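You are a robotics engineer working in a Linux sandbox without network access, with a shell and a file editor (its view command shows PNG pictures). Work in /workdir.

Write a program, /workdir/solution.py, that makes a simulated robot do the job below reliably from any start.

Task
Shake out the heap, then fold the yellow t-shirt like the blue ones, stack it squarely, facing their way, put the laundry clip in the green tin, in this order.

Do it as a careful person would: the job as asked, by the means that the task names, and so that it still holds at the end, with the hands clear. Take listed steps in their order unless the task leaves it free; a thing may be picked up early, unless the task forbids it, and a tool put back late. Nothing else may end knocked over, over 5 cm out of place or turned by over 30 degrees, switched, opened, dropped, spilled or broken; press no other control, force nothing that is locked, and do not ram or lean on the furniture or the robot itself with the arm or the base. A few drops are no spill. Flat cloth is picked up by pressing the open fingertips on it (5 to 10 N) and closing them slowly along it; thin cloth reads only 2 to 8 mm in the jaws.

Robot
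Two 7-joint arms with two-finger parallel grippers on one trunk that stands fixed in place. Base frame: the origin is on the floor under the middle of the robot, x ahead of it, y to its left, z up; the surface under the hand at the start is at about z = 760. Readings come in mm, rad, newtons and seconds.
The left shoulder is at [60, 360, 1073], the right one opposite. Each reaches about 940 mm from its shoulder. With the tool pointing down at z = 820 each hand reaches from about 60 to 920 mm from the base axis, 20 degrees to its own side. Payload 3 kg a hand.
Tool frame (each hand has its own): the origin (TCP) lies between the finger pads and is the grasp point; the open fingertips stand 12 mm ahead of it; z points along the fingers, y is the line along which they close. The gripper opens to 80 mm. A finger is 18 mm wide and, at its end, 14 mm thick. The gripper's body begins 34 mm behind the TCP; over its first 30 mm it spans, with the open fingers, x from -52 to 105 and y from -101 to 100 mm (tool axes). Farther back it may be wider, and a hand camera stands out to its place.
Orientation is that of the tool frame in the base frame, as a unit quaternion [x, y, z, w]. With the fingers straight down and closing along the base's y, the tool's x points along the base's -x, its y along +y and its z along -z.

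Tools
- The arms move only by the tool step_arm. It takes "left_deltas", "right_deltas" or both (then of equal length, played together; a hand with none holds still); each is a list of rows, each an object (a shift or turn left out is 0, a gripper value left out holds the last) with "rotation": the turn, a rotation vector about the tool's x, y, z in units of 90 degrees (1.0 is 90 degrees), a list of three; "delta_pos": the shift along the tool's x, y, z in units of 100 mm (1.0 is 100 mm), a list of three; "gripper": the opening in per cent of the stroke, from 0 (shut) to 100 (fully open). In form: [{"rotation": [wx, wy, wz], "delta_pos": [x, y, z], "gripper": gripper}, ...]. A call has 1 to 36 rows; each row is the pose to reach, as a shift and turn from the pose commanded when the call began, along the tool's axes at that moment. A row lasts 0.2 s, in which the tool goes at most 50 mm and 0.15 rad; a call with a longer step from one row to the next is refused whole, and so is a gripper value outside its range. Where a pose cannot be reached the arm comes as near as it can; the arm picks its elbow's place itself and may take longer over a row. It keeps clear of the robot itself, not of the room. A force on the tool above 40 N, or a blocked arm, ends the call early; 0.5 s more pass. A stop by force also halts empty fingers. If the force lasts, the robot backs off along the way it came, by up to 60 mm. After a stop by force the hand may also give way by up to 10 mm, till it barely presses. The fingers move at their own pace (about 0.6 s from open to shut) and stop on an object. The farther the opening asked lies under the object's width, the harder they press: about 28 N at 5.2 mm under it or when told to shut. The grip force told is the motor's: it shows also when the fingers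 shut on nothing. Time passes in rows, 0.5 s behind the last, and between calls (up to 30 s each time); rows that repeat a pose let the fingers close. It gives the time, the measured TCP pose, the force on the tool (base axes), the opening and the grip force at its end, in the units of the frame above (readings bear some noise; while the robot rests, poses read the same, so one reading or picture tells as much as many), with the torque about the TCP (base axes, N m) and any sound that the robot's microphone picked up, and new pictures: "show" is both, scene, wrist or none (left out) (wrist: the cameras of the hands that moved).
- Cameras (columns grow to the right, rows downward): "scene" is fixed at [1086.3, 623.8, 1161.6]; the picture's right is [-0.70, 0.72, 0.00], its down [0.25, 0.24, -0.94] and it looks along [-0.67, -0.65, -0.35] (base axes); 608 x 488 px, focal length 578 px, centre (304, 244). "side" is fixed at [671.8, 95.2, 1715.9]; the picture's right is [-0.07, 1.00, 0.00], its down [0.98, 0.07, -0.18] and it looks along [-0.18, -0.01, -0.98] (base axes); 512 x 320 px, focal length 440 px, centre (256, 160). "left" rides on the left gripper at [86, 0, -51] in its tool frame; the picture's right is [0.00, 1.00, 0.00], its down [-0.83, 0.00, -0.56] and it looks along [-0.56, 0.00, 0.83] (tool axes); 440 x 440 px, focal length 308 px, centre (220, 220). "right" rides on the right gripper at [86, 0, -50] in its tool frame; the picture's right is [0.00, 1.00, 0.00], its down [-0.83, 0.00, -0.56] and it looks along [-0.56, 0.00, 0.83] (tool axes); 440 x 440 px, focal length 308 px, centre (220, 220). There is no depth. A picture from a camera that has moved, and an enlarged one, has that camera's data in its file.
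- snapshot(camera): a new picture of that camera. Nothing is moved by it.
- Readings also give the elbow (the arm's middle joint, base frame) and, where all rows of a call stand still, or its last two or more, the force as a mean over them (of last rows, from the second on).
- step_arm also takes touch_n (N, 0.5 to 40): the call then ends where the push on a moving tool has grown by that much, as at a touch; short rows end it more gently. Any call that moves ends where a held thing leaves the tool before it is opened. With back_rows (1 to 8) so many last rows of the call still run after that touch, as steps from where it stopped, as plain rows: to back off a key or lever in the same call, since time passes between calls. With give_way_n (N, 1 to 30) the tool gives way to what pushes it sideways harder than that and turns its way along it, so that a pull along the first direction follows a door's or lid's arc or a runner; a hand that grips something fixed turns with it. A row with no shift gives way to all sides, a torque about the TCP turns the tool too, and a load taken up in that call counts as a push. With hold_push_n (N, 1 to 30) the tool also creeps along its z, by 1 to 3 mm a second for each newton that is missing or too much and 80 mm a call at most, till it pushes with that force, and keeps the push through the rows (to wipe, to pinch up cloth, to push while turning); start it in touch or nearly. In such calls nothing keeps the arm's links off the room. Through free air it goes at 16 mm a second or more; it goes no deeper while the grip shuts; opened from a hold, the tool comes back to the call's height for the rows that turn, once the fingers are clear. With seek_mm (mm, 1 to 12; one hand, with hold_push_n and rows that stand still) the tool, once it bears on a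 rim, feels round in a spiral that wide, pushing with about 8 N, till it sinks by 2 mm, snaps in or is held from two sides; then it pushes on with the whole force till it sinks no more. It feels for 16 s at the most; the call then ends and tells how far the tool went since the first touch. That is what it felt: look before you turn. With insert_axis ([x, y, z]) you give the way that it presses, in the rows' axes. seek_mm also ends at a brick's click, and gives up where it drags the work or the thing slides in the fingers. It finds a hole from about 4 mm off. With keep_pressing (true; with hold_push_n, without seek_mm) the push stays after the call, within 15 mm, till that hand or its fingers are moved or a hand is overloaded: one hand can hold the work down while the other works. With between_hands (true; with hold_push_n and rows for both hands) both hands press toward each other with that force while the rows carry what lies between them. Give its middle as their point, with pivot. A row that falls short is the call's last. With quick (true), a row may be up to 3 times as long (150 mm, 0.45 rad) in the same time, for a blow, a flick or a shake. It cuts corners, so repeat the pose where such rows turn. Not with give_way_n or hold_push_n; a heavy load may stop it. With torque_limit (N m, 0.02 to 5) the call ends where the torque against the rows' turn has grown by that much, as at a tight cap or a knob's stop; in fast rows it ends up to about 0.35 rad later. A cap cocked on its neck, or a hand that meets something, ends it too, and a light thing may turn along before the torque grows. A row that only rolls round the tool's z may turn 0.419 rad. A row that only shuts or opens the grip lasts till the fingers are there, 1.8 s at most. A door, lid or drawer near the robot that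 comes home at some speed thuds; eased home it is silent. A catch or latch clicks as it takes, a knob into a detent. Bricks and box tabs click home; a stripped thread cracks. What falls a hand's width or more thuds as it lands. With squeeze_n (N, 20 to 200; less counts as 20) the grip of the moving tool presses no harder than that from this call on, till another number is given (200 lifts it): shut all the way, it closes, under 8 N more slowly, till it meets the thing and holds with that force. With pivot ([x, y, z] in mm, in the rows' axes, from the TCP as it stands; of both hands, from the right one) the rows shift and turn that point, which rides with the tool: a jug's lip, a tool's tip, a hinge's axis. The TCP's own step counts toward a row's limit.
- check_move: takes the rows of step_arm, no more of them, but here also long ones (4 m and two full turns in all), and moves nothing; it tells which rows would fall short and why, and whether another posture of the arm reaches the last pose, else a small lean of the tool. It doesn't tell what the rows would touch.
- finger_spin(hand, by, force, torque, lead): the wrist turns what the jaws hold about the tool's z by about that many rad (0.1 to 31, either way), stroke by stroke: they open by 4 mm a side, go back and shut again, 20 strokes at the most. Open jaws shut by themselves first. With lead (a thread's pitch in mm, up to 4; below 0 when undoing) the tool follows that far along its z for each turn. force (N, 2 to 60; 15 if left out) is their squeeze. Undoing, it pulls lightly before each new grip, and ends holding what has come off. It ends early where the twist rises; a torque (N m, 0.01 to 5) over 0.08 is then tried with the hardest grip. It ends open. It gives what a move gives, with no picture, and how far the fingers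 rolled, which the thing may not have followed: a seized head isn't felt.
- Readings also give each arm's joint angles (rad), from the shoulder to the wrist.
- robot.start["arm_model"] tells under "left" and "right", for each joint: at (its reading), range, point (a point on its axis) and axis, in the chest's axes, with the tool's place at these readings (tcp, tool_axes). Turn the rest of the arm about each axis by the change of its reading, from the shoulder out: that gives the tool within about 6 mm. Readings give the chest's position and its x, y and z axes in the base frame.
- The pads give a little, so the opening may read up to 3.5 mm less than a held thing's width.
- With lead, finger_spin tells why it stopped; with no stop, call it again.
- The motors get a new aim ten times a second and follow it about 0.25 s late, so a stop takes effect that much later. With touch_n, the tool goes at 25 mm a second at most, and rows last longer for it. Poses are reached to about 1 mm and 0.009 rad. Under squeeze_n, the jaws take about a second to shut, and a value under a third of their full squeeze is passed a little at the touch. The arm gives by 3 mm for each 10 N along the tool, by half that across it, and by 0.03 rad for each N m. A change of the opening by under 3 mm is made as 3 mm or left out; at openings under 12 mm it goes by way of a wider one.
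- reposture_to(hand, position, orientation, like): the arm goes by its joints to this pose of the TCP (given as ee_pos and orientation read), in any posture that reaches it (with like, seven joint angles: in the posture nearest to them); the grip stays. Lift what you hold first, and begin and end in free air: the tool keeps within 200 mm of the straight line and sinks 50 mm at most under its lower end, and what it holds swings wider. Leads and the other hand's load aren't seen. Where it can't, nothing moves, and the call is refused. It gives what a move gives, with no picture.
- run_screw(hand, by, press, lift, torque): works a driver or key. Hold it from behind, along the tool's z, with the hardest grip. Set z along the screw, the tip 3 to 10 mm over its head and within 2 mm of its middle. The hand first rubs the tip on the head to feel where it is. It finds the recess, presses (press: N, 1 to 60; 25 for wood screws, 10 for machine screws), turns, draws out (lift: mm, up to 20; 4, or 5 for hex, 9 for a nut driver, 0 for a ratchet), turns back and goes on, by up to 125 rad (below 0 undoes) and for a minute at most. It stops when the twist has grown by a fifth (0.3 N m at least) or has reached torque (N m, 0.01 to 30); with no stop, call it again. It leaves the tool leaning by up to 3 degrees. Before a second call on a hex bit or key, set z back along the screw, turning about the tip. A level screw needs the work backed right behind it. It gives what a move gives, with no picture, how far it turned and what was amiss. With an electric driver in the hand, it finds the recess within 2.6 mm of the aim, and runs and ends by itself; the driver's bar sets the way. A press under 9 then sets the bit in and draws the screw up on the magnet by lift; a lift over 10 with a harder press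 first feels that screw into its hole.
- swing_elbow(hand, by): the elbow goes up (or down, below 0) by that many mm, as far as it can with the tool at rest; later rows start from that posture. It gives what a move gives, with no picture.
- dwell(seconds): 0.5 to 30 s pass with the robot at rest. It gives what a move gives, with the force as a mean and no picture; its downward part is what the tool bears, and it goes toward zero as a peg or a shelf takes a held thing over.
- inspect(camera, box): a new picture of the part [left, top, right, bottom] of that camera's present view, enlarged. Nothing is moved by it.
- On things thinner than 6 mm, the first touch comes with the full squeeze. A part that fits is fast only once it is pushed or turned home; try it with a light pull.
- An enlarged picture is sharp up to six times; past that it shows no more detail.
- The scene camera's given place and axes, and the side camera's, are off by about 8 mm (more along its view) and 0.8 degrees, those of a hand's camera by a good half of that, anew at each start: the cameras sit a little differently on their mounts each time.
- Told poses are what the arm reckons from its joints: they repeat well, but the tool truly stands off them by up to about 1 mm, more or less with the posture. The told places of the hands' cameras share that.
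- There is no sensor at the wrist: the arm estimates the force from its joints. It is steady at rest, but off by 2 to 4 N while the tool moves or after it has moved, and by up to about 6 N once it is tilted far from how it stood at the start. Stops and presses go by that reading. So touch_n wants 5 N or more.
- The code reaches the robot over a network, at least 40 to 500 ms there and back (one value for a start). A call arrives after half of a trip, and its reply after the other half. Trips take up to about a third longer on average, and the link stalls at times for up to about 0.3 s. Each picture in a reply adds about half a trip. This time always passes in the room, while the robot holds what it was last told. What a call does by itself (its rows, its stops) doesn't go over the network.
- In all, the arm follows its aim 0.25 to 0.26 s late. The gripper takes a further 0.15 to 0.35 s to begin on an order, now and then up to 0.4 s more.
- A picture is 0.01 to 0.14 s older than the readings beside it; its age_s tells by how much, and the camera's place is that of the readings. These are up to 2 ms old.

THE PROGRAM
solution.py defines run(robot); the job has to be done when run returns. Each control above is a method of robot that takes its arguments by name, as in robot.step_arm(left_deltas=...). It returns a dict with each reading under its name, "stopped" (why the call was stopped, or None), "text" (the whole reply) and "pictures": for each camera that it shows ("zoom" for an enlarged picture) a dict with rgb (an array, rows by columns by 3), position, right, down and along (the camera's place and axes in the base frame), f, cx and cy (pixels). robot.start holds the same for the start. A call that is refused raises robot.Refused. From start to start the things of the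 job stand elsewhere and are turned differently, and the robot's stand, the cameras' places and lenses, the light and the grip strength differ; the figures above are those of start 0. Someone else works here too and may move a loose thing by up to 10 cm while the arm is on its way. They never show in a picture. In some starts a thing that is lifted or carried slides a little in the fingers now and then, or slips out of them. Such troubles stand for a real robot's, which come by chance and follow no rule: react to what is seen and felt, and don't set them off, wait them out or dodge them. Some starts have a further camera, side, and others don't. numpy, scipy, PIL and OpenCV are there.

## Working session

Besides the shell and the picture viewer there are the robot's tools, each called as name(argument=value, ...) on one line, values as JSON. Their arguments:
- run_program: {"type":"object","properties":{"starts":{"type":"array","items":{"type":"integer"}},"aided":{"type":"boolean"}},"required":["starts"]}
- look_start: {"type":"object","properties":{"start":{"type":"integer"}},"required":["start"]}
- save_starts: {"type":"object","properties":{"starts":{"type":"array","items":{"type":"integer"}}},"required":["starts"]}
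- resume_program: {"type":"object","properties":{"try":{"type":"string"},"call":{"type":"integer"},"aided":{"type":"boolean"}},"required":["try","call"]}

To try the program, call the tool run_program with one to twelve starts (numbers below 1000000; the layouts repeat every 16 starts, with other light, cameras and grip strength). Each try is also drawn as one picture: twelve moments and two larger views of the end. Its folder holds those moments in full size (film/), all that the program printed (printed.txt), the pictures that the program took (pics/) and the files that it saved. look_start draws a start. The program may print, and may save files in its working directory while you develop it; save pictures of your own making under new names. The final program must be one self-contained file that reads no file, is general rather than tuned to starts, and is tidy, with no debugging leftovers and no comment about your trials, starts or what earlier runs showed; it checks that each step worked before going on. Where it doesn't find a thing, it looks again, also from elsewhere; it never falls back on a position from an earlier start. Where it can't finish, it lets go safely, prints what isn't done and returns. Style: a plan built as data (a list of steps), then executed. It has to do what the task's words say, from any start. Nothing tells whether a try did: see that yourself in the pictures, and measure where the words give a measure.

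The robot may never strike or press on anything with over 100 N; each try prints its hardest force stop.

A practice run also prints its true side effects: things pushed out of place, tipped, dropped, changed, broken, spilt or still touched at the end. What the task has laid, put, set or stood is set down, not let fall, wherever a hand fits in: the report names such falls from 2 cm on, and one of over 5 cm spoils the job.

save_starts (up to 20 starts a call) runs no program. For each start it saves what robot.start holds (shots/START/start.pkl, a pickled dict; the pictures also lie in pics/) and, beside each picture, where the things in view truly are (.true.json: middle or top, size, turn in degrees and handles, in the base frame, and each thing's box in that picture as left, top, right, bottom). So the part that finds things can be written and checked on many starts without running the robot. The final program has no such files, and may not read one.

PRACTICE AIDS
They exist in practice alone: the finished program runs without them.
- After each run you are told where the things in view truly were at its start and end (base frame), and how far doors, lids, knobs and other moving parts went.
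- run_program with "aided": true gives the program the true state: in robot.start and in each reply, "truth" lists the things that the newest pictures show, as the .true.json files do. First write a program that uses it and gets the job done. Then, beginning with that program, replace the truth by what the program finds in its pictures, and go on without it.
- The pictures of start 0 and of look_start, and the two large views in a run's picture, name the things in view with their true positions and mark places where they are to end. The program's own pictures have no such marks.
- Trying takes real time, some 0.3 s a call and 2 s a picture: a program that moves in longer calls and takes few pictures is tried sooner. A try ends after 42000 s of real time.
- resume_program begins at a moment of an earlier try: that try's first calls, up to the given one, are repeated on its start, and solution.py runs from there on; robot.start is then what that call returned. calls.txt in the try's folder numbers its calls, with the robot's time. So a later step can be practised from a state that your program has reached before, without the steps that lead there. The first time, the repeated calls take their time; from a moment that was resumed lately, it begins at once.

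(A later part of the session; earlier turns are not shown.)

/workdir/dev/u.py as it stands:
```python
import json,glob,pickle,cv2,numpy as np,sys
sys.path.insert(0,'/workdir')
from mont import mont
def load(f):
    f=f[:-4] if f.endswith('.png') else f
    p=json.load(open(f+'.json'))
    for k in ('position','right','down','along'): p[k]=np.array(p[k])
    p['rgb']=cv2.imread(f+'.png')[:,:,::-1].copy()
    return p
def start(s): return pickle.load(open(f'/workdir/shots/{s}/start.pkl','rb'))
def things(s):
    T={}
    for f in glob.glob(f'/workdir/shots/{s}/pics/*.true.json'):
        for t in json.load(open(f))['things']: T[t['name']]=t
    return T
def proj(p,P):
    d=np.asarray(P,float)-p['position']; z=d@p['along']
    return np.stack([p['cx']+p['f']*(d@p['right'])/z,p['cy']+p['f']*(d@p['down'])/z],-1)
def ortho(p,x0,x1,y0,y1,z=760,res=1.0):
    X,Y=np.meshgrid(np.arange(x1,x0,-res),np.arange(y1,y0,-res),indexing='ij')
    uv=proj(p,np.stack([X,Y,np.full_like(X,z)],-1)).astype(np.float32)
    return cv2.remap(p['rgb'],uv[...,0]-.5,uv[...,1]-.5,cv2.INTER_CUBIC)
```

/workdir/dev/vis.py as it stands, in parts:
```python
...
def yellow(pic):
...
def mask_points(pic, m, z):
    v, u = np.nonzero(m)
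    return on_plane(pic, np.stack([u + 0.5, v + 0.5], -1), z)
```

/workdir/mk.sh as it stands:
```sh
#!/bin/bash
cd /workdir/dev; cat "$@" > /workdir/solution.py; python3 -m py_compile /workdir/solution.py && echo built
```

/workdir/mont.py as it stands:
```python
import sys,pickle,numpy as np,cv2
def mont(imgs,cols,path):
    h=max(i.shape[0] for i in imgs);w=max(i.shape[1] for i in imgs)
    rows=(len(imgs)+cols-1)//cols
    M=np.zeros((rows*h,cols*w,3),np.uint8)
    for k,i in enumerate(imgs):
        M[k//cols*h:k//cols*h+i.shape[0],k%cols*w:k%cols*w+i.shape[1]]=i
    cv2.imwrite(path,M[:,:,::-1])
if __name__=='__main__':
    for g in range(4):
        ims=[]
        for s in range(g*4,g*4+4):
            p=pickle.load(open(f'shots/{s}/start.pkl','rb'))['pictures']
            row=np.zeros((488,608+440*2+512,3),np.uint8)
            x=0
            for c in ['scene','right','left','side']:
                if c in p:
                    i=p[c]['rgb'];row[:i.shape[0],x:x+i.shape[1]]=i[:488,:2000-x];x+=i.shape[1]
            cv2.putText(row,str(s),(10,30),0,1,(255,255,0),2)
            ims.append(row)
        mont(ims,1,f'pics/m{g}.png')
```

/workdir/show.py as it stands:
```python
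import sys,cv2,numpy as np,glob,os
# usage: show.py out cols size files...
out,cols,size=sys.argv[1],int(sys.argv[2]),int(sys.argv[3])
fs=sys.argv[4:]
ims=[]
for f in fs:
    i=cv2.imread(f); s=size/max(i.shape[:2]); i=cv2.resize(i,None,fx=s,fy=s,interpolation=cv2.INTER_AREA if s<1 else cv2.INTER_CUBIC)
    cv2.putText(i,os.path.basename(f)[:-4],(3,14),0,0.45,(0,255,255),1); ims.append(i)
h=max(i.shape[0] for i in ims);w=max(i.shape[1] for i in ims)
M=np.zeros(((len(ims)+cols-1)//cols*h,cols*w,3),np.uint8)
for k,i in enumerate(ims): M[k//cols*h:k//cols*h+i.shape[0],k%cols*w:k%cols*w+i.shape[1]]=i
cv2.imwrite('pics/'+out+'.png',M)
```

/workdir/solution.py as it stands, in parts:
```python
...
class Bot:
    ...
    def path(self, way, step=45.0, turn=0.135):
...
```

run_program(starts=[0,2,5,11], aided=true)

```text
start 0: the program ran to its end; ended at 58 s after 15 calls; force stops 0; side effects: child tee is still touched; picture: runs/004_start0/film.png
truly, at the start (base frame, mm): yellow t-shirt middle [707.0, -97.0, 793.0], its own corners (two of the hem, then the upper outer ends) [[645.0, -97.0, 762.0], [700.0, -90.0, 761.0], [739.0, -191.0, 761.0], [664.0, -25.0, 761.0]], the middle of its top edge [796.0, -117.0, 762.0], 19% lying open; laundry clip middle [623.0, 158.0, 768.0], turned 70.0 degrees; tee tin top [616.0, 305.0, 764.0], turned -84.0 degrees; green tin middle [616.0, 305.0, 775.0], turned -84.0 degrees
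truly, at the end (base frame, mm): yellow t-shirt middle [622.0, 195.0, 1012.0], its own corners (two of the hem, then the upper outer ends) [[550.0, 249.0, 914.0], [649.0, 174.0, 771.0], [589.0, 212.0, 852.0], [610.0, 245.0, 1158.0]], the middle of its top edge [601.0, 229.0, 1109.0], 11% lying open; laundry clip middle [623.0, 158.0, 768.0], turned 70.0 degrees; tee tin top [616.0, 305.0, 764.0], turned -84.0 degrees; shallow wicker basket middle [695.0, -467.0, 790.0], turned -93.0 degrees; green tin middle [616.0, 305.0, 775.0], turned -84.0 degrees
 -0.1]
      own [[619, -165, 761], [636, -146, 775], [714, -135, 761], [591, -66, 761]] neck [684.0, -90.0, 768.0] open 0.18 top 906.0
tip [642.37662178 -62.38272196 766.        ] [-0.01208777 -0.99992694  0.        ]
above      t=20.9 real=526 L [642. -85. 780.] 56.0 [-1.3 -0.3 -0.4] R [ 659. -227.  880.] 6.2 [0.3 0.  0.1]
      own [[619, -165, 761], [636, -147, 774], [714, -135, 761], [590, -66, 761]] neck [687.0, -94.0, 762.0] open 0.18 top 906.0
pinched    t=30.0 real=835 L [643. -86. 776.] 8.1 [-1.6 -0.1  7. ] R [ 659. -227.  880.] 6.2 [0.3 0.2 0. ]
      own [[619, -165, 761], [638, -147, 774], [714, -135, 761], [612, -70, 761]] neck [663.0, -93.0, 761.0] open 0.16 top 906.0
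hang2      t=39.0 real=1082 L [ 634.  -73. 1211.] 5.3 [ 0.5 -1.   0. ] R [ 660. -360. 1014.] 80.1 [ 0.6 -0.1  1.4]
      own [[568, -45, 924], [657, -131, 787], [609, -75, 866], [624, -51, 1169]] neck [622.0, -64.0, 1121.0] open 0.11 top 1229.0
      ! left hand out of reach, approached as far as the arm can: row 1 (row 1: the arm is stretched; short by 40.0 mm and 0.0 rad)
laid2      t=40.6 real=1111 L [ 633.  -74. 1212.] 5.3 [ 0.4 -1.   0.6] R [ 660. -360. 1014.] 80.1 [ 0.7 -0.1  1.4]
      own [[567, -47, 925], [656, -133, 788], [608, -78, 867], [623, -53, 1170]] neck [622.0, -66.0, 1122.0] open 0.11 top 1230.0
      ! left hand out of reach, approached as far as the arm can: row 1 (row 1: the arm is stretched; short by 37.0 mm and 0.0 rad)
tip [ 648.57643461 -125.87282269  766.        ] [-0.2302365  0.9731347  0.       ]
above      t=43.8 real=1174 L [ 633.  -74. 1212.] 5.3 [-0.5  1.1 -0.5] R [ 643. -104.  778.] 56.0 [ 0.9 -1.1  0.2]
      own [[537, -11, 941], [663, -46, 791], [594, -13, 877], [622, -53, 1170]] neck [606.0, -56.0, 1128.0] open 0.11 top 1230.0
pinched    t=48.3 real=1268 L [ 633.  -74. 1212.] 5.3 [-1.4  0.8 -0.7] R [ 642. -105.  772.] 0.0 [-2.  -2.1  7.4]
      own [[536, -13, 941], [664, -45, 789], [595, -15, 876], [622, -53, 1170]] neck [607.0, -56.0, 1128.0] open 0.11 top 1230.0
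both       t=51.5 real=1334 L [ 620.  102. 1199.] 5.3 [-1.8  0.  -0.1] R [ 618. -296. 1197.] 0.0 [ 0.7 -1.3  1. ]
      own [[546, 134, 915], [639, 79, 770], [585, 101, 853], [610, 124, 1157]] neck [600.0, 110.0, 1109.0] open 0.1 top 1217.0
stretch    t=57.3 real=1446 L [ 620.  224. 1200.] 5.3 [-0.9 -0.7 -0.3] R [ 620. -417. 1200.] 0.0 [-0.5 -0.7  0.8]
      own [[552, 254, 915], [649, 175, 771], [589, 217, 853], [610, 245, 1158]] neck [601.0, 231.0, 1110.0] open 0.11 top 1218.0

start 2: the program ran to its end; ended at 49 s after 15 calls; force stops 0; side effects: child tee is still touched; picture: runs/004_start2/film.png
truly, at the start (base frame, mm): yellow t-shirt middle [703.0, 97.0, 793.0], its own corners (two of the hem, then the upper outer ends) [[765.0, 97.0, 762.0], [710.0, 90.0, 761.0], [671.0, 191.0, 761.0], [746.0, 25.0, 761.0]], the middle of its top edge [614.0, 117.0, 762.0], 20% lying open; laundry clip middle [600.0, 375.0, 768.0], turned 159.0 degrees; tee tin top [632.0, 501.0, 764.0], turned -82.0 degrees; green tin middle [632.0, 501.0, 775.0], turned -82.0 degrees
truly, at the end (base frame, mm): yellow t-shirt middle [616.0, -205.0, 1049.0], its own corners (two of the hem, then the upper outer ends) [[671.0, -202.0, 956.0], [566.0, -158.0, 856.0], [606.0, -191.0, 889.0], [630.0, -240.0, 1150.0]], the middle of its top edge [644.0, -252.0, 1051.0], 11% lying open; laundry clip middle [600.0, 375.0, 768.0], turned 159.0 degrees; tee tin top [632.0, 501.0, 764.0], turned -82.0 degrees; shallow wicker basket middle [689.0, -286.0, 790.0], turned -87.0 degrees; green tin middle [632.0, 501.0, 775.0], turned -82.0 degrees
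0.0 rad)
tip [6.60101946e+02 4.17451238e-01 7.66000000e+02] [ 0.01140807 -0.99993493  0.        ]
above      t=16.8 real=356 L [649. 220. 964.] 55.9 [-2.2  1.2 -1.7] R [ 676.  120. 1059.] 6.1 [ 0.8 -0.1 -0.7]
      own [[721, 145, 864], [691, 125, 900], [632, 135, 851], [732, 50, 842]] neck [660.0, 93.0, 865.0] open 0.14 top 1085.0
      ! left hand out of reach, approached as far as the arm can: row 6 (row 6: the arm would meet the other arm; short by 20.0 mm and 0.0 rad)
pinched    t=20.2 real=453 L [650. 220. 941.] 0.0 [-1.1  0.6 -1.9] R [ 676.  121. 1059.] 6.1 [ 0.8 -0.1 -0.7]
      own [[721, 145, 864], [691, 125, 900], [632, 136, 851], [732, 50, 842]] neck [660.0, 94.0, 865.0] open 0.13 top 1085.0
hang2      t=24.8 real=533 L [649. 220. 941.] 0.0 [-0.5 -0.9 -1.5] R [ 675.  121. 1059.] 80.0 [ 1.4  0.3 -1.2]
      own [[742, 151, 762], [692, 139, 762], [620, 146, 761], [744, 51, 761]] neck [639.0, 88.0, 763.0] open 0.2 top 857.0
      ! left hand out of reach, approached as far as the arm can: row 1 (row 1: the arm would meet the other arm; short by 45.0 mm and 0.0 rad)
laid2      t=26.6 real=539 L [649. 220. 941.] 0.0 [-0.4 -0.9 -1.3] R [ 675.  121. 1059.] 80.0 [ 1.4  0.3 -1.1]
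      own [[742, 151, 762], [692, 139, 762], [620, 146, 761], [744, 51, 761]] neck [639.0, 88.0, 763.0] open 0.2 top 857.0
      ! left hand out of reach, approached as far as the arm can: row 1 (row 1: the arm would meet the other arm; short by 42.0 mm and 0.0 rad)
tip [716.63467997  30.3024344  766.        ] [0.00969093 0.99995304 0.        ]
above      t=30.3 real=571 L [649. 220. 941.] 0.0 [-0.4  1.7 -3.3] R [718.  52. 781.] 55.9 [ 1.7 -0.6  3.6]
      own [[742, 151, 762], [692, 139, 762], [620, 146, 761], [744, 51, 761]] neck [637.0, 90.0, 763.0] open 0.2 top 851.0
pinched    t=38.8 real=850 L [649. 220. 941.] 0.0 [-0.5  1.7 -3.4] R [718.  53. 781.] 7.6 [2.8 1.3 6.8]
      own [[742, 152, 762], [693, 138, 762], [620, 146, 761], [731, 52, 761]] neck [638.0, 90.0, 762.0] open 0.19 top 852.0
both       t=42.0 real=942 L [ 620.  297. 1200.] 0.0 [-1.7  0.9 -3.7] R [ 622. -102. 1196.] 6.8 [ 0.8  0.9 -1.8]
      own [[672, -99, 953], [561, -64, 851], [599, -85, 884], [632, -120, 1146]] neck [644.0, -138.0, 1049.0] open 0.11 top 1207.0
stretch    t=48.0 real=1072 L [ 620.  417. 1200.] 0.0 [-2.   0.3  0.7] R [ 620. -222. 1201.] 6.8 [ 0.6 -0.1 -1.9]
      own [[669, -205, 956], [567, -162, 856], [606, -195, 889], [630, -240, 1150]] neck [644.0, -254.0, 1052.0] open 0.11 top 1212.0

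start 5: the program ran to its end; ended at 40 s after 15 calls; force stops 0; side effects: child tee is still touched; picture: runs/004_start5/film.png
truly, at the start (base frame, mm): yellow t-shirt middle [707.0, 103.0, 793.0], its own corners (two of the hem, then the upper outer ends) [[645.0, 103.0, 762.0], [700.0, 110.0, 761.0], [739.0, 9.0, 761.0], [664.0, 175.0, 761.0]], the middle of its top edge [796.0, 83.0, 762.0], 19% lying open; laundry clip middle [636.0, 346.0, 768.0], turned 55.0 degrees; tee tin top [630.0, 549.0, 764.0], turned -109.0 degrees; green tin middle [630.0, 549.0, 775.0], turned -109.0 degrees; shallow wicker basket middle [684.0, -293.0, 790.0], turned -91.0 degrees; cup of rice middle [940.0, -30.0, 786.0], turned 0.0 degrees; walnut middle [898.0, -159.0, 783.0], turned -150.0 degrees; walnut middle [898.0, -201.0, 783.0], turned -30.0 degrees
truly, at the end (base frame, mm): yellow t-shirt middle [621.0, -205.0, 1119.0], its own corners (two of the hem, then the upper outer ends) [[604.0, -197.0, 1062.0], [633.0, -217.0, 1077.0], [686.0, -160.0, 1002.0], [570.0, -185.0, 984.0]], the middle of its top edge [640.0, -158.0, 1049.0], 13% lying open; laundry clip middle [636.0, 346.0, 768.0], turned 55.0 degrees; tee tin top [630.0, 549.0, 764.0], turned -109.0 degrees; shallow wicker basket middle [684.0, -293.0, 790.0], turned -91.0 degrees; green tin middle [630.0, 549.0, 775.0], turned -109.0 degrees
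and 0.0 rad)
tip [674.28355275 133.89707765 766.        ] [-0.17564949 -0.98445277  0.        ]
above      t=15.4 real=338 L [660. 225. 917.] 55.9 [ 1.1 -1.6  0.3] R [ 679.  125. 1038.] 4.8 [ 0.2 -1.   1.3]
      own [[640, 97, 845], [669, 115, 873], [734, 125, 828], [618, 177, 815]] neck [695.0, 161.0, 843.0] open 0.14 top 1063.0
      ! left hand out of reach, approached as far as the arm can: row 7 (row 7: the arm would meet the other arm; short by 20.0 mm and 0.0 rad)
pinched    t=18.9 real=439 L [660. 225. 904.] 0.0 [-0.2 -1.6  0.3] R [ 679.  125. 1038.] 4.8 [ 0.2 -1.   1.3]
      own [[641, 95, 845], [670, 114, 873], [734, 122, 828], [615, 170, 815]] neck [698.0, 158.0, 843.0] open 0.14 top 1063.0
hang2      t=22.9 real=542 L [661. 225. 905.] 0.0 [-0.1 -2.   1.2] R [ 679.  125. 1037.] 79.9 [ 1.2 -0.7  0.2]
      own [[610, 96, 822], [648, 88, 815], [701, 147, 765], [583, 160, 800]] neck [659.0, 156.0, 811.0] open 0.14 top 1049.0
      ! left hand out of reach, approached as far as the arm can: row 1 (row 1: the arm would meet the other arm; short by 43.0 mm and 0.0 rad)
laid2      t=24.0 real=561 L [661. 225. 905.] 0.0 [-0.1 -2.   1.2] R [ 679.  125. 1037.] 79.9 [ 1.3 -0.7  0.2]
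      own [[607, 96, 823], [646, 88, 815], [700, 146, 765], [582, 161, 800]] neck [658.0, 156.0, 811.0] open 0.14 top 1049.0
      ! left hand out of reach, approached as far as the arm can: row 1 (row 1: the arm would meet the other arm; short by 41.0 mm and 0.0 rad)
tip [640.00747649  53.05515438 766.        ] [0.02796262 0.99960897 0.        ]
above      t=27.6 real=638 L [660. 224. 905.] 0.0 [0.2 1.4 0.9] R [641.  77. 786.] 55.9 [ 0.1 -4.4 14.6]
      own [[602, 90, 761], [660, 81, 760], [707, 149, 761], [600, 145, 761]] neck [666.0, 153.0, 762.0] open 0.18 top 820.0
pinched    t=31.0 real=766 L [660. 224. 905.] 0.0 [0.2 1.4 1.1] R [641.  77. 789.] 8.9 [2.9 0.1 8.4]
      own [[602, 90, 761], [657, 81, 761], [710, 145, 761], [600, 145, 761]] neck [668.0, 155.0, 762.0] open 0.18 top 824.0
both       t=33.6 real=860 L [ 620.  303. 1201.] 0.0 [ 0.  -0.6 -1.2] R [ 620.  -95. 1198.] 8.5 [ 2.3 -1.5  0.9]
      own [[603, -77, 1059], [632, -97, 1074], [686, -40, 999], [563, -68, 982]] neck [640.0, -37.0, 1046.0] open 0.13 top 1231.0
stretch    t=39.4 real=1034 L [ 620.  423. 1199.] 0.0 [ 0.1 -1.7  0.5] R [ 621. -217. 1200.] 8.5 [ 1.7 -0.8  0.1]
      own [[604, -197, 1062], [633, -217, 1077], [686, -161, 1002], [572, -186, 984]] neck [641.0, -158.0, 1049.0] open 0.13 top 1234.0

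start 11: the program ran to its end; ended at 59 s after 15 calls; force stops 0; side effects: child tee is still touched; picture: runs/004_start11/film.png
truly, at the start (base frame, mm): yellow t-shirt middle [703.0, -3.0, 793.0], its own corners (two of the hem, then the upper outer ends) [[765.0, -3.0, 762.0], [710.0, -10.0, 761.0], [671.0, 91.0, 761.0], [746.0, -75.0, 761.0]], the middle of its top edge [614.0, 17.0, 762.0], 20% lying open; laundry clip middle [649.0, 250.0, 768.0], turned -60.0 degrees; tee tin top [636.0, 411.0, 764.0], turned -86.0 degrees; green tin middle [636.0, 411.0, 775.0], turned -86.0 degrees; shallow wicker basket middle [700.0, -382.0, 790.0], turned -90.0 degrees
truly, at the end (base frame, mm): yellow t-shirt middle [615.0, 278.0, 989.0], its own corners (two of the hem, then the upper outer ends) [[620.0, 329.0, 1184.0], [654.0, 333.0, 1061.0], [567.0, 227.0, 806.0], [686.0, 313.0, 888.0]], the middle of its top edge [627.0, 272.0, 810.0], 10% lying open; laundry clip middle [649.0, 250.0, 768.0], turned -60.0 degrees; tee tin top [636.0, 411.0, 764.0], turned -86.0 degrees; shallow wicker basket middle [700.0, -382.0, 790.0], turned -90.0 degrees; green tin middle [636.0, 411.0, 775.0], turned -86.0 degrees
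4  0.6] R [ 660. -134.  880.] 5.3 [ 0.3 -1.7  0.9]
      own [[709, 10, 762], [670, -30, 762], [589, -16, 761], [733, -81, 761]] neck [658.0, -60.0, 762.0] open 0.17 top 909.0
tip [707.85828779   6.5740806  766.        ] [-0.10209808 -0.99477434  0.        ]
above      t=23.1 real=606 L [707. -16. 781.] 56.1 [-0.3  0.5  3.3] R [ 660. -133.  880.] 5.3 [0.3 0.  0.9]
      own [[709, 11, 761], [670, -33, 761], [591, -15, 763], [733, -81, 761]] neck [657.0, -61.0, 762.0] open 0.17 top 905.0
pinched    t=31.7 real=929 L [707. -16. 778.] 7.8 [0.3 0.2 7.2] R [ 660. -134.  880.] 5.3 [0.5 0.3 0.4]
      own [[706, -3, 762], [680, -34, 761], [595, -14, 761], [733, -83, 761]] neck [657.0, -61.0, 763.0] open 0.16 top 903.0
hang2      t=41.1 real=1165 L [ 629.   10. 1291.] 7.8 [ 1.   0.3 -0.8] R [ 660. -299. 1047.] 80.0 [ 1.5 -2.7  1. ]
      own [[629, 23, 1275], [604, 47, 1156], [569, -12, 899], [622, 28, 981]] neck [616.0, -64.0, 909.0] open 0.1 top 1299.0
      ! left hand out of reach, approached as far as the arm can: row 1 (row 1: the arm is stretched; short by 42.0 mm and 0.0 rad)
laid2      t=42.5 real=1185 L [ 628.    8. 1291.] 7.8 [ 0.6  0.1 -0.4] R [ 660. -299. 1047.] 80.0 [ 1.6  0.2 -0.7]
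      own [[629, 21, 1275], [605, 46, 1156], [568, -13, 900], [621, 25, 981]] neck [616.0, -67.0, 910.0] open 0.1 top 1299.0
      ! left hand out of reach, approached as far as the arm can: row 1 (row 1: the arm is stretched; short by 35.0 mm and 0.0 rad)
tip [549.9227184  122.91365353 766.        ] [0.14242225 0.98980599 0.        ]
above      t=46.3 real=1250 L [ 628.    8. 1290.] 7.8 [ 0.3  0.7 -0.8] R [552. 144. 778.] 56.1 [ 1.5 -0.3  0.7]
      own [[628, 21, 1275], [594, 31, 1153], [598, 34, 896], [628, 60, 986]] neck [626.0, 3.0, 903.0] open 0.09 top 1299.0
pinched    t=49.8 real=1306 L [ 628.    8. 1291.] 7.8 [ 0.4  0.7 -0.8] R [552. 144. 772.] 0.0 [-0.4 -3.   6.8]
      own [[628, 21, 1275], [600, 33, 1150], [577, -13, 893], [645, 17, 975]] neck [601.0, -45.0, 902.0] open 0.09 top 1299.0
both       t=53.1 real=1371 L [ 619.  198. 1200.] 7.8 [ 1.  -0.5 -0.6] R [ 618. -204. 1199.] 0.0 [ 2.4 -0.6 -0.6]
      own [[619, 211, 1184], [601, 214, 1055], [634, 20, 832], [697, 153, 890]] neck [643.0, 78.0, 821.0] open 0.14 top 1208.0
stretch    t=58.8 real=1473 L [ 620.  317. 1200.] 7.8 [ 0.4 -0.3 -0.6] R [ 620. -322. 1200.] 0.0 [-0.3 -1.   1.6]
      own [[620, 330, 1184], [654, 334, 1061], [565, 233, 805], [684, 320, 888]] neck [627.0, 276.0, 810.0] open 0.1 top 1208.0
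```

```bash
ls /workdir/runs
```

```text
002_start6
003_start0
004_start0
004_start11
004_start2
004_start5
```

```bash
cd /workdir; ls runs/004_start11/pics | grep png | tr '\n' ' '; cat runs/004_start11/calls.txt | tr '\n' ';'; R=runs/004_start11/pics; Q=runs/004_start0/pics; python3 show.py a 4 400 $R/003_left.png $R/005_left.png $R/008_scene.png $R/009_right.png $R/013_scene.png $R/014_scene.png $Q/003_left.png $Q/005_left.png $Q/008_scene.png $Q/009_right.png $Q/013_right.png $Q/014_scene.png
```

```text
000_left.png 000_right.png 000_scene.png 000_side.png 004_left.png 004_right.png 004_scene.png 006_left.png 011_left.png 011_scene.png 012_right.png 013_left.png 013_right.png 013_scene.png 015_right.png 017_left.png 017_right.png 017_scene.png 018_left.png 018_right.png 018_scene.png 019_side.png 1 9.6 s step_arm;2 11.9 s step_arm;3 18.7 s step_arm;4 23.1 s step_arm;5 31.7 s step_arm;6 35.7 s step_arm;7 39.9 s step_arm;8 41.1 s step_arm;9 41.3 s snapshot;10 42.5 s step_arm;11 46.3 s step_arm;12 49.8 s step_arm;13 53.1 s step_arm;14 58.8 s step_arm;15 59.1 s snapshot;[ WARN:0@0.010] global loadsave.cpp:275 findDecoder imread_('runs/004_start11/pics/003_left.png'): can't open/read file: check file path/integrity
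Traceback (most recent call last):
  File "/workdir/show.py", line 7, in <module>
    i=cv2.imread(f); s=size/max(i.shape[:2]); i=cv2.resize(i,None,fx=s,fy=s,interpolation=cv2.INTER_AREA if s<1 else cv2.INTER_CUBIC)
                                ^^^^^^^
AttributeError: 'NoneType' object has no attribute 'shape'
```

View /workdir/pics/a.png

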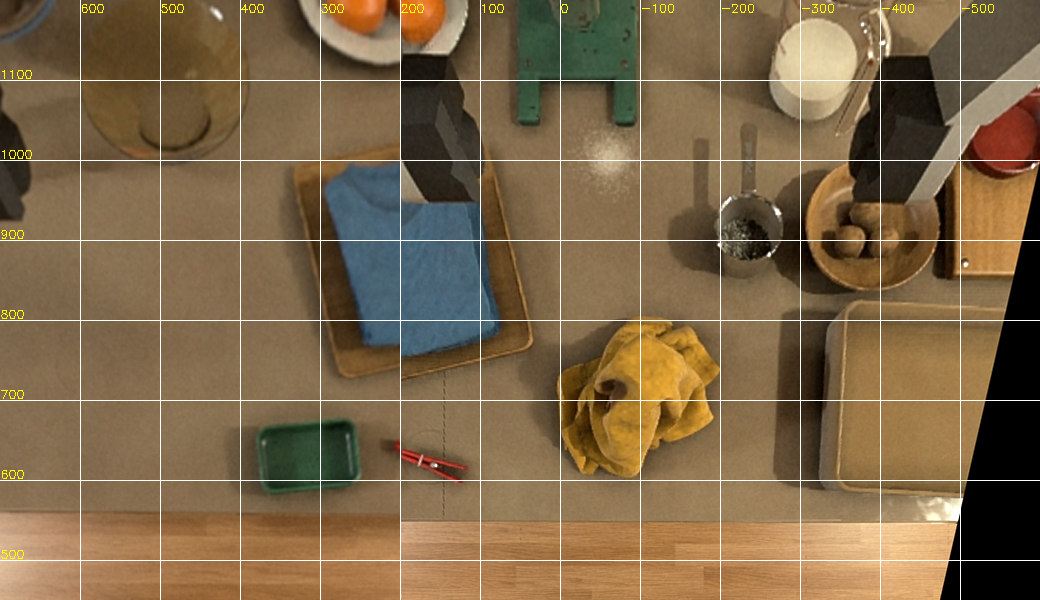

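```bash
cd /workdir; R=runs/004_start11/pics; Q=runs/004_start0/pics; ls $Q | grep png | tr '\n' ' '; python3 show.py a 4 400 $R/004_left.png $R/006_left.png $R/011_scene.png $R/012_right.png $R/017_scene.png $R/018_scene.png $R/017_right.png $R/018_right.png $Q/004_left.png $Q/006_left.png $Q/011_scene.png $Q/018_scene.png
```

```text
000_left.png 000_right.png 000_scene.png 000_side.png 004_left.png 004_right.png 004_scene.png 006_left.png 011_left.png 011_scene.png 012_right.png 013_left.png 013_right.png 013_scene.png 015_right.png 017_left.png 017_right.png 017_scene.png 018_left.png 018_right.png 018_scene.png 019_side.png 
```

View /workdir/pics/a.png

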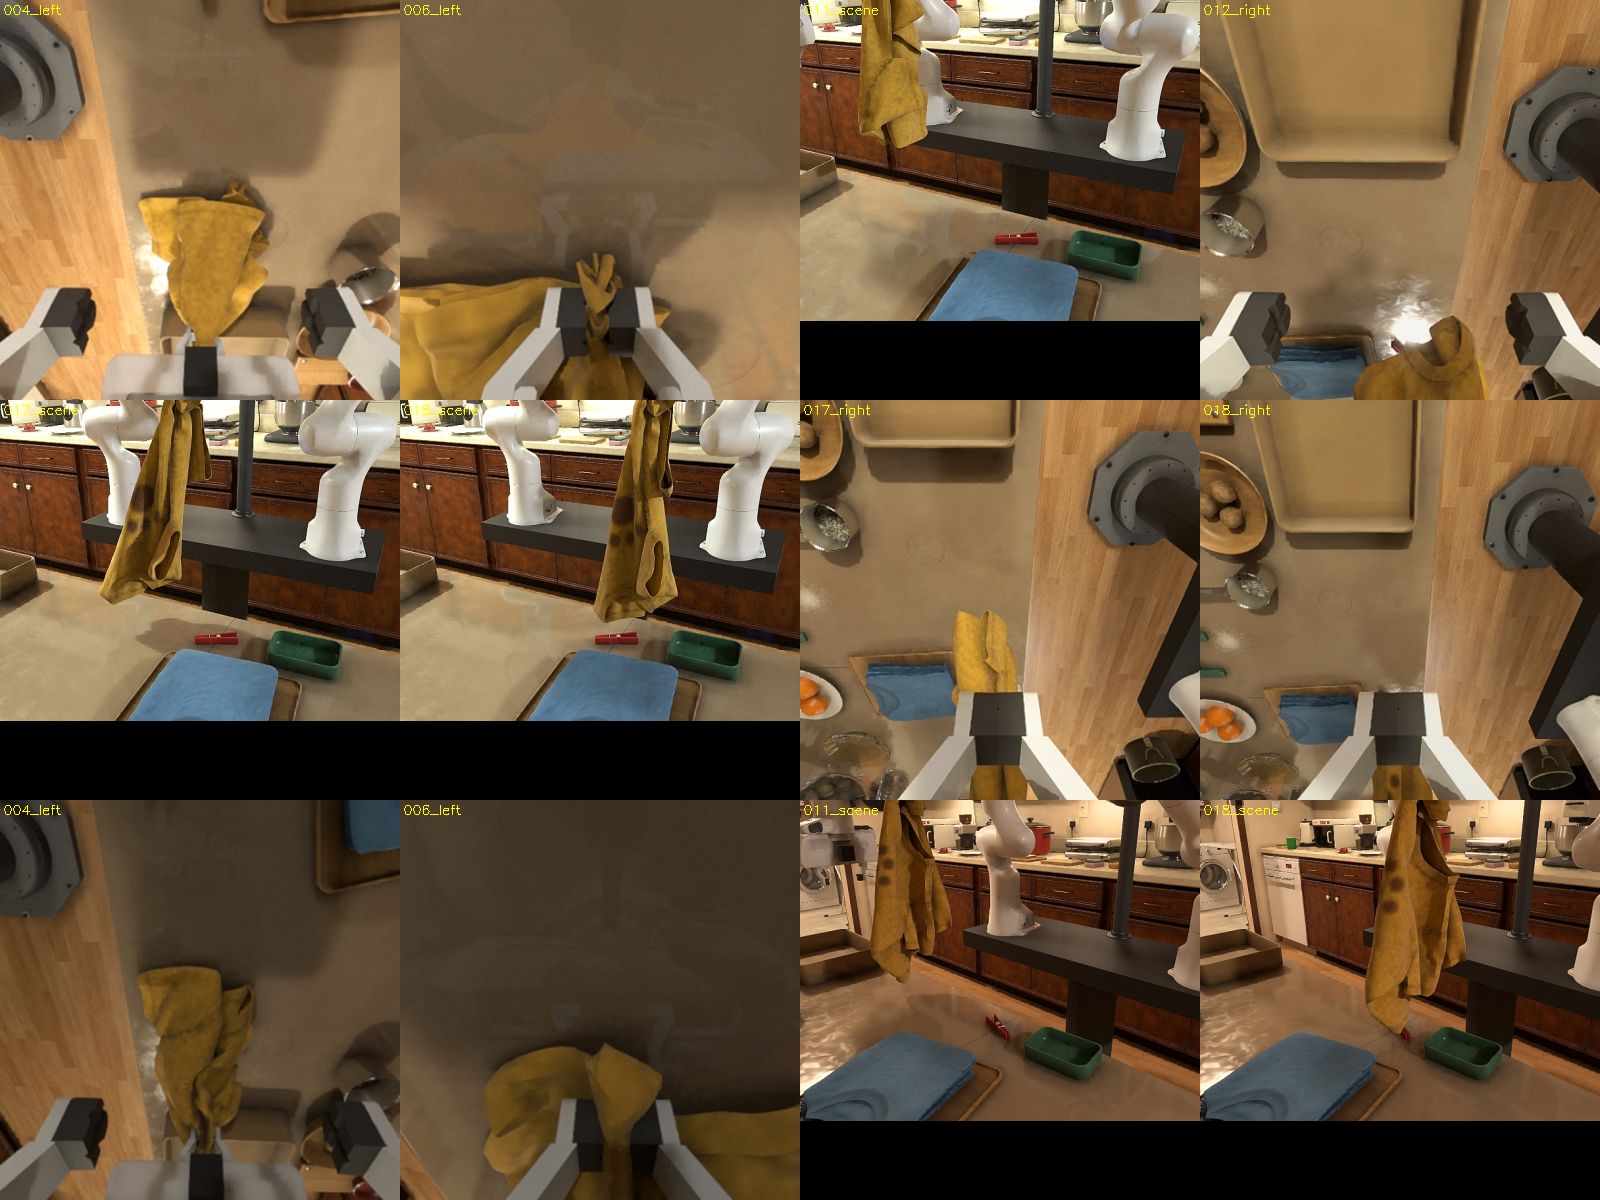

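```bash
cd /workdir/dev; cat > base.py <<'E'
import time
import numpy as np
import cv2
from scipy.spatial.transform import Rotation as Rot

HANDS = ("left", "right")
SIDE = {"left": 1.0, "right": -1.0}
OTHER = {"left": "right", "right": "left"}
SHOULDER = {h: np.array([60.0, 360.0 * SIDE[h], 1073.0]) for h in HANDS}
DOWN = np.diag([-1.0, 1.0, -1.0])
REACH = 706.0
TABLE = 760.0


def unit(v):
    v = np.asarray(v, float)
    return v / max(np.linalg.norm(v), 1e-9)


def tool_axes(yaw, pitch=0.0):
    """Fingers down, then pitched away from the camera's side and turned about the vertical (degrees)."""
    return Rot.from_euler("ZY", [yaw, -pitch], degrees=True).as_matrix() @ DOWN


def wrist(hand, p, R):
    flange = p - 207.0 * R[:, 2]
    out = flange - SHOULDER[hand]
    return flange - 88.0 * unit(out - (out @ R[:, 2]) * R[:, 2])


def stretch(hand, p, R):
    return np.linalg.norm(wrist(hand, p, R) - SHOULDER[hand])


def leaned(hand, p, R):
    """R, leaned away from the shoulder as far as it takes to reach p."""
    if stretch(hand, p, R) <= REACH:
        return R
    axis = unit(np.cross(R[:, 2], p - SHOULDER[hand]))
    lo, hi = 0.0, 1.1
    for _ in range(9):
        mid = (lo + hi) / 2
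        if stretch(hand, p, Rot.from_rotvec(axis * mid).as_matrix() @ R) > REACH:
            lo = mid
        else:
            hi = mid
    return Rot.from_rotvec(axis * hi).as_matrix() @ R


def turn_between(A, B):
    return float(np.arccos(np.clip((np.trace(A.T @ B) - 1) / 2, -1, 1)))


def to(p=None, yaw=None, pitch=None, grip=None):
    return {"p": p, "yaw": yaw, "pitch": pitch, "grip": grip}


class Arms:
    """Moves the hands through poses given as (x, y, z, yaw, pitch) in the base frame."""

    def __init__(self, robot):
        self.robot = robot
        self.now = robot.start
        self.told = {h: (self.pos(h), self.rot(h)) for h in HANDS}
        self.aim = {}
        for h in HANDS:
            R = self.rot(h)
            yaw = np.degrees(np.arctan2(-R[0, 1], R[1, 1]))
            yaw = (yaw + 45 * SIDE[h] + 180) % 360 - 180 - 45 * SIDE[h]
            self.aim[h] = np.r_[self.pos(h), yaw, np.degrees(np.arcsin(-R[2, 0]))]

    def pos(self, h):
        return np.array(self.now[h + "_ee_pos"], float)

    def rot(self, h):
        return Rot.from_quat(self.now[h + "_orientation"]).as_matrix()

    def opening(self, h):
        return self.now[h + "_opening"]

    def force(self, h):
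        return np.array(self.now[h + "_ft_force"], float)

    def rows(self, way, step, turn):
        hands = [h for h in HANDS if any(h in w for w in way)]
        cur = {h: self.aim[h].copy() for h in hands}
        last = {h: self.told[h] for h in hands}
        out = []
        for w in way:
            goal, grip = {}, {}
            for h in hands:
                t = w.get(h, to())
                goal[h] = cur[h].copy()
                if t["p"] is not None:
                    goal[h][:3] = t["p"]
                for k, name in ((3, "yaw"), (4, "pitch")):
                    if t[name] is not None:
                        goal[h][k] = t[name]
                grip[h] = t["grip"]
            far, wide = w.get("step", step), w.get("turn", turn)
            n = max([w.get("rows", 1)] + [int(np.ceil(max(np.linalg.norm(goal[h][:3] - cur[h][:3]) / far,
                    np.radians(np.linalg.norm(goal[h][3:] - cur[h][3:])) / wide) - 1e-6)) for h in hands])
            for k in range(1, n + 1):
                aim = {h: cur[h] + (goal[h] - cur[h]) * k / n for h in hands}
                pose = {h: (a[:3], leaned(h, a[:3], tool_axes(*a[3:]))) for h, a in aim.items()}
                m = max(int(np.ceil(max(np.linalg.norm(pose[h][0] - last[h][0]) / (far + 4),
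                                        turn_between(last[h][1], pose[h][1]) / (wide + 0.008), 1))) for h in hands)
                for j in range(1, m + 1):
                    row = {}
                    for h in hands:
                        rv = Rot.from_matrix(last[h][1].T @ pose[h][1]).as_rotvec()
                        row[h] = (last[h][0] + (pose[h][0] - last[h][0]) * j / m,
                                  last[h][1] @ Rot.from_rotvec(rv * j / m).as_matrix(), grip[h], aim[h])
                    out.append(row)
                last = pose
            cur = goal
        return out

    def go(self, *way, step=45.0, turn=0.138, **options):
        """Plays the waypoints; tells whether the hands got to the last one."""
        rows = self.rows(way, step, turn)
        show = options.pop("show", "none")
        for i in range(0, len(rows), 36):
            part = rows[i:i + 36]
            deltas = {}
            for h in part[0]:
                p0, R0 = self.told[h]
                deltas[h + "_deltas"] = []
                for p, R, grip, _ in (row[h] for row in part):
                    d = {"delta_pos": (R0.T @ (p - p0) / 100).tolist(),
                         "rotation": (Rot.from_matrix(R0.T @ R).as_rotvec() / (np.pi / 2)).tolist()}
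                    if grip is not None:
                        d["gripper"] = float(np.clip(grip / 0.8, 0, 100))
                    deltas[h + "_deltas"].append(d)
            self.now = self.robot.step_arm(**deltas, **options, show=show if i + 36 >= len(rows) else "none")
            arrived = not self.now["stopped"]
            for h, (p, R, _, aim) in part[-1].items():
                off = np.linalg.norm(self.pos(h) - p) > 12 or turn_between(self.rot(h), R) > 0.08
                if off or self.now["stopped"] or "hold_push_n" in options:
                    near = min(part, key=lambda row: np.linalg.norm(row[h][0] - self.pos(h))
                               + 200 * turn_between(row[h][1], self.rot(h)))
                    self.told[h] = (self.pos(h), self.rot(h))
                    self.aim[h] = np.r_[self.pos(h), near[h][3][3:]]
                    arrived &= not off or "hold_push_n" in options
                else:
                    self.told[h], self.aim[h] = (p, R), aim.copy()
            if not arrived:
                return False
        return True

    def picture(self, camera):
        return self.robot.snapshot(camera=camera)["pictures"][camera]
E
sed -i '/^TABLE = 760.0/d' vis.py
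cat > dbg.py <<'E'

T0=time.time()
def truth(b, name="yellow t-shirt"):
    for x in b.now.get("truth") or []:
        if x["name"] == name:
            return x
def note(*a):
    with open('log.txt','a') as f: print(*a,file=f)
NC=[0]
def log(b,tag):
    t=truth(b) or {}
    I=lambda v:[int(round(x)) for x in v]
    note('%-9s t=%.1f real=%.0f'%(tag,b.now['time'],time.time()-T0),'L',I(b.pos('left')),b.opening('left'),I(b.force('left')),'R',I(b.pos('right')),b.opening('right'),I(b.force('right')), b.now['stopped'] or '')
    if t: note('      own',[I(c) for c in t['own_corners']],'neck',I(t['neck']),'open',t['lies_open'],'top',t['top_z'])
    for l in b.now['text'].split('\n'):
        if 'reach' in l or 'short' in l or 'sound' in l or 'left the' in l: note('      !',l[:200])
_go=Arms.go
def go_logged(self,*a,tag='',**k):
    r=_go(self,*a,**k); log(self,tag+('' if r else ' FAIL')); return r
Arms.go=go_logged
def keep(name,pic):
    import pickle
    pickle.dump({k:v for k,v in pic.items()},open(name+'.pkl','wb'))
E
cat > e3.py <<'E'

def body_low(p,R):
    pts=np.array([[x,y,-34.] for x in (-52,0,35) for y in (-101,-50,0,50,101)]+[[105,y,-36.] for y in (-25,25)])
    return p+pts@R.T
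def ground(P,y0):
    z=np.full(len(P),TABLE+4)
    z[P[:,0]<540]=0
    z[(P[:,1]<y0-215)&(P[:,0]>560)]=826
    z[(P[:,1]>y0+150)&(P[:,0]>700)]=810
    z[(P[:,1]<y0-85)&(P[:,0]>890)]=818
    return z
def choose(b,h,p,close,y0):
    best=None
    for yaw in np.arange(-20,206,7.5)*-SIDE[h]:
        for pitch in range(-40,21,5):
            R=tool_axes(yaw,pitch); q=np.array([p[0],p[1],775.])
            P=body_low(q,R)
            bad=max(0,stretch(h,q,R)-REACH)+max(0,(ground(P,y0)-P[:,2]).max())
            c=bad*10+np.degrees(np.arccos(min(1,abs(R[:,1]@close))))+abs(pitch)*.7+abs(yaw+90*SIDE[h])*.25
            if best is None or c<best[0]: best=(c,yaw,pitch)
    note('choose',h,np.round(p),np.round(close,2),best)
    return best[1:]
def pinch(b,h,e,u,y0,var,gap=50,inset=22):
    p=e+inset*u
    yaw,pitch=choose(b,h,p,np.array([-u[1],u[0],0]),y0)
    b.go({h:to([p[0],p[1],TABLE+90],yaw,pitch,gap)},{h:to([p[0],p[1],TABLE+24]),'step':35},tag='above')
    seq=[gap,gap,gap,0] if var%2==0 else [gap,gap,gap,gap*.5,0]
    b.go(*[{h:to(grip=g)} for g in seq],hold_push_n=7,show='wrist',tag='pinched')
def shake(b,hs,amp=(0,0,-70),n=2):
    P={h:b.aim[h][:3].copy() for h in hs}
    b.go(*[{h:to(P[h]+np.array(amp)*k) for h in hs} for k in [1,0]*n+[0]],step=140,turn=.43,quick=True,tag='shaken')
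def tip(pic,d):
    P=mask_points(pic,yellow(pic),TABLE+6)
    s=P[:,:2]@d
    e=P[s>s.max()-4].mean(0)
    near=P[np.linalg.norm(P-e,axis=1)<45].mean(0)
    note('tip',e.round(),unit(near-e).round(2))
    return e,unit(near-e)
def line(b,h,y0):
    s=SIDE[h]; o=OTHER[h]; yw=-90*s
    P=b.aim[h][:3]
    b.go({h:to([P[0],P[1],P[2]+120]),o:to([620,y0-s*400,1080],-yw,0,80)},{h:to([620,y0-s*60,1290],yw,0)},tag='lifted')
    shake(b,[h])
    b.go({h:to([630,y0-s*150,1230])},{h:to([630,y0-s*150,1150])},{h:to([630,y0-s*50,1060])},{h:to([630,y0+s*190,930]),o:to([640,y0-s*150,1040])},show='both',tag='line')
def spread(b,y0,z=1150):
    d=np.linalg.norm(b.pos('left')-b.pos('right'))
    d=max(min(d,330),200)
    b.go({h:to(b.aim[h][:3]+[0,0,90]) for h in HANDS},{h:to([600,y0-30+SIDE[h]*d/2,z],-90*SIDE[h],0) for h in HANDS},tag='up')
    b.go({h:to([600,y0-30+SIDE[h]*250,z]) for h in HANDS},step=5,touch_n=5,tag='taut')
    d=b.pos('left')[1]-b.pos('right')[1]-12
    note('dist',d+12)
    b.go({h:to([600,y0-30+SIDE[h]*d/2,z]) for h in HANDS},tag='eased')
    shake(b,HANDS,(50,0,-60))
    return d
def run(robot):
    b = Arms(robot)
    y = truth(b); c=np.array(y['centre']); y0=round(c[1],-2)
    var=int(robot.start['left_ee_pos'][0]*10)%4
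    note('var',var)
    b.go({'right':to([c[0],y0-90,1100],90,0),'left':to([620,y0+400,1080],-90,0)},show='wrist',tag='look')
    pic=b.now['pictures']['right']
    P=mask_points(pic,yellow(pic),TABLE+6)
    h='right' if var<2 else 'left'
    e,u=tip(pic,np.array([0,SIDE[h]]))
    if h=='left': b.go({'right':to([620,y0-400,1080]),'left':to([660,y0+120,1000])})
    pinch(b,h,e,u,y0,var)
    line(b,h,y0)
    o=OTHER[h]
    e,u=tip(b.now['pictures'][o],np.array([0,SIDE[o]]))
    pinch(b,o,e,u,y0,var)
    d=spread(b,y0)
    Y=lambda h:y0-30+SIDE[h]*d/2
    b.go({h:to([540,Y(h),1090]) for h in HANDS},show='both',tag='diag')
    b.go({h:to([560,Y(h),1020]) for h in HANDS},{h:to([700,Y(h),900]) for h in HANDS},{h:to([800,Y(h),870]) for h in HANDS},show='both',tag='laid')
    b.go({'right':to(grip=80)},{'right':to([760,Y('right')-20,960])},{'right':to([650,y0-130,1100])},show='both',tag='look')
    e,u=tip(b.now['pictures']['right'],np.array([-1.,0]))
    pinch(b,'right',e,u,y0,var)
    d=spread(b,y0,1200)
    b.go({h:to([480,Y(h),1130]) for h in HANDS},show='both',tag='flat hang')
    b.go({h:to([480,Y(h),900]) for h in HANDS},{h:to([620,Y(h),850]) for h in HANDS},{h:to([860,Y(h),830]) for h in HANDS},show='both',tag='laid')
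    b.go({h:to(grip=60) for h in HANDS},{h:to(b.aim[h][:3]+[0,0,100]) for h in HANDS},{'right':to([720,y0-230,1180]),'left':to([720,y0+200,1180])},show='both',tag='end')
    if 'side' in robot.start['pictures']: b.picture('side')
E
cat > fake.py <<'E'
# kinematic dry run: checks row limits and reach, with pictures taken from a saved start
import sys,numpy as np,pickle,json,glob,os
from scipy.spatial.transform import Rotation as Rot
from u import *
class Fake:
    class Refused(Exception): pass
    def __init__(s,n):
        s.start=start(n); s.start['truth']=list(things(n).values()); s.st=dict(s.start); s.calls=0
    def step_arm(s,left_deltas=None,right_deltas=None,quick=False,show='none',**k):
        s.calls+=1
        st=dict(s.st); n=0
        if left_deltas and right_deltas: assert len(left_deltas)==len(right_deltas)
        for h,D in (('left',left_deltas),('right',right_deltas)):
            if not D: continue
            assert 1<=len(D)<=36; n=len(D)
            p0=np.array(st[h+'_ee_pos']);R0=Rot.from_quat(st[h+'_orientation']); lp,lr=np.zeros(3),Rot.identity()
            for r in D:
                p=np.array(r['delta_pos'])*100;R=Rot.from_rotvec(np.array(r['rotation'])*np.pi/2)
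                assert np.linalg.norm(p-lp)<=(150 if quick else 50),(p,lp); assert (lr.inv()*R).magnitude()<=(.45 if quick else .15)
                lp,lr=p,R
                if 'gripper' in r: st[h+'_opening']=max(5,r['gripper']*.8)
            st[h+'_ee_pos']=list(p0+R0.apply(lp)); st[h+'_orientation']=list((R0*lr).as_quat())
        st['time']+=n*.2+.7; s.st=st; return st
    def snapshot(s,camera): return s.st
    def __getattr__(s,n): return lambda **k: s.st
if __name__=='__main__':
    os.makedirs('/tmp/fk',exist_ok=True); os.chdir('/tmp/fk')
    if os.path.exists('log.txt'): os.remove('log.txt')
    G={}; exec(open('/workdir/solution.py').read(),G)
    for n in map(int,sys.argv[1:]):
        f=Fake(n); G['run'](f); print(n,'calls',f.calls,'time',f.st['time'])
E
/workdir/mk.sh base.py vis.py dbg.py e3.py; time python3 fake.py 0 5 2; grep -c FAIL /tmp/fk/log.txt; grep -E "choose|var" /tmp/fk/log.txt
```

```text
built
0 calls 25 time 63.1
5 calls 25 time 62.30000000000001
2 calls 24 time 61.400000000000006
0
var 3
choose left [688. -25. 766.] [ 1.   -0.08  0.  ] (np.float64(2.8475898699340054), np.float64(-92.5), 0)
choose right [ 732. -173.  766.] [-0.99 -0.1   0.  ] (np.float64(4.052711605282031), np.float64(92.5), 0)
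choose right [629. -67. 766.] [-0.18  0.98  0.  ] (np.float64(20.563694175856128), np.float64(10.0), 0)
var 3
choose left [696. 175. 766.] [ 0.99 -0.1   0.  ] (np.float64(4.087493477794864), np.float64(-92.5), 0)
choose right [744.  20. 766.] [-1.   -0.06  0.  ] (np.float64(1.6143610022569588), np.float64(92.5), 0)
choose right [637. 125. 766.] [-0.26  0.97  0.  ] (np.float64(20.489632663166713), np.float64(17.5), 0)
var 0
choose right [699.  27. 766.] [-1.    0.03  0.  ] (np.float64(4.668911992934574), np.float64(85.0), 0)
choose left [471. 496. 766.] [ 1.   -0.05  0.  ] (np.float64(1.140100109647102), np.float64(-92.5), 0)
choose right [628. 125. 766.] [0. 1. 0.] (np.float64(24.396378032727878), np.float64(2.5), 0)
real	0m1.503s
user	0m1.358s
sys	0m0.157s
```

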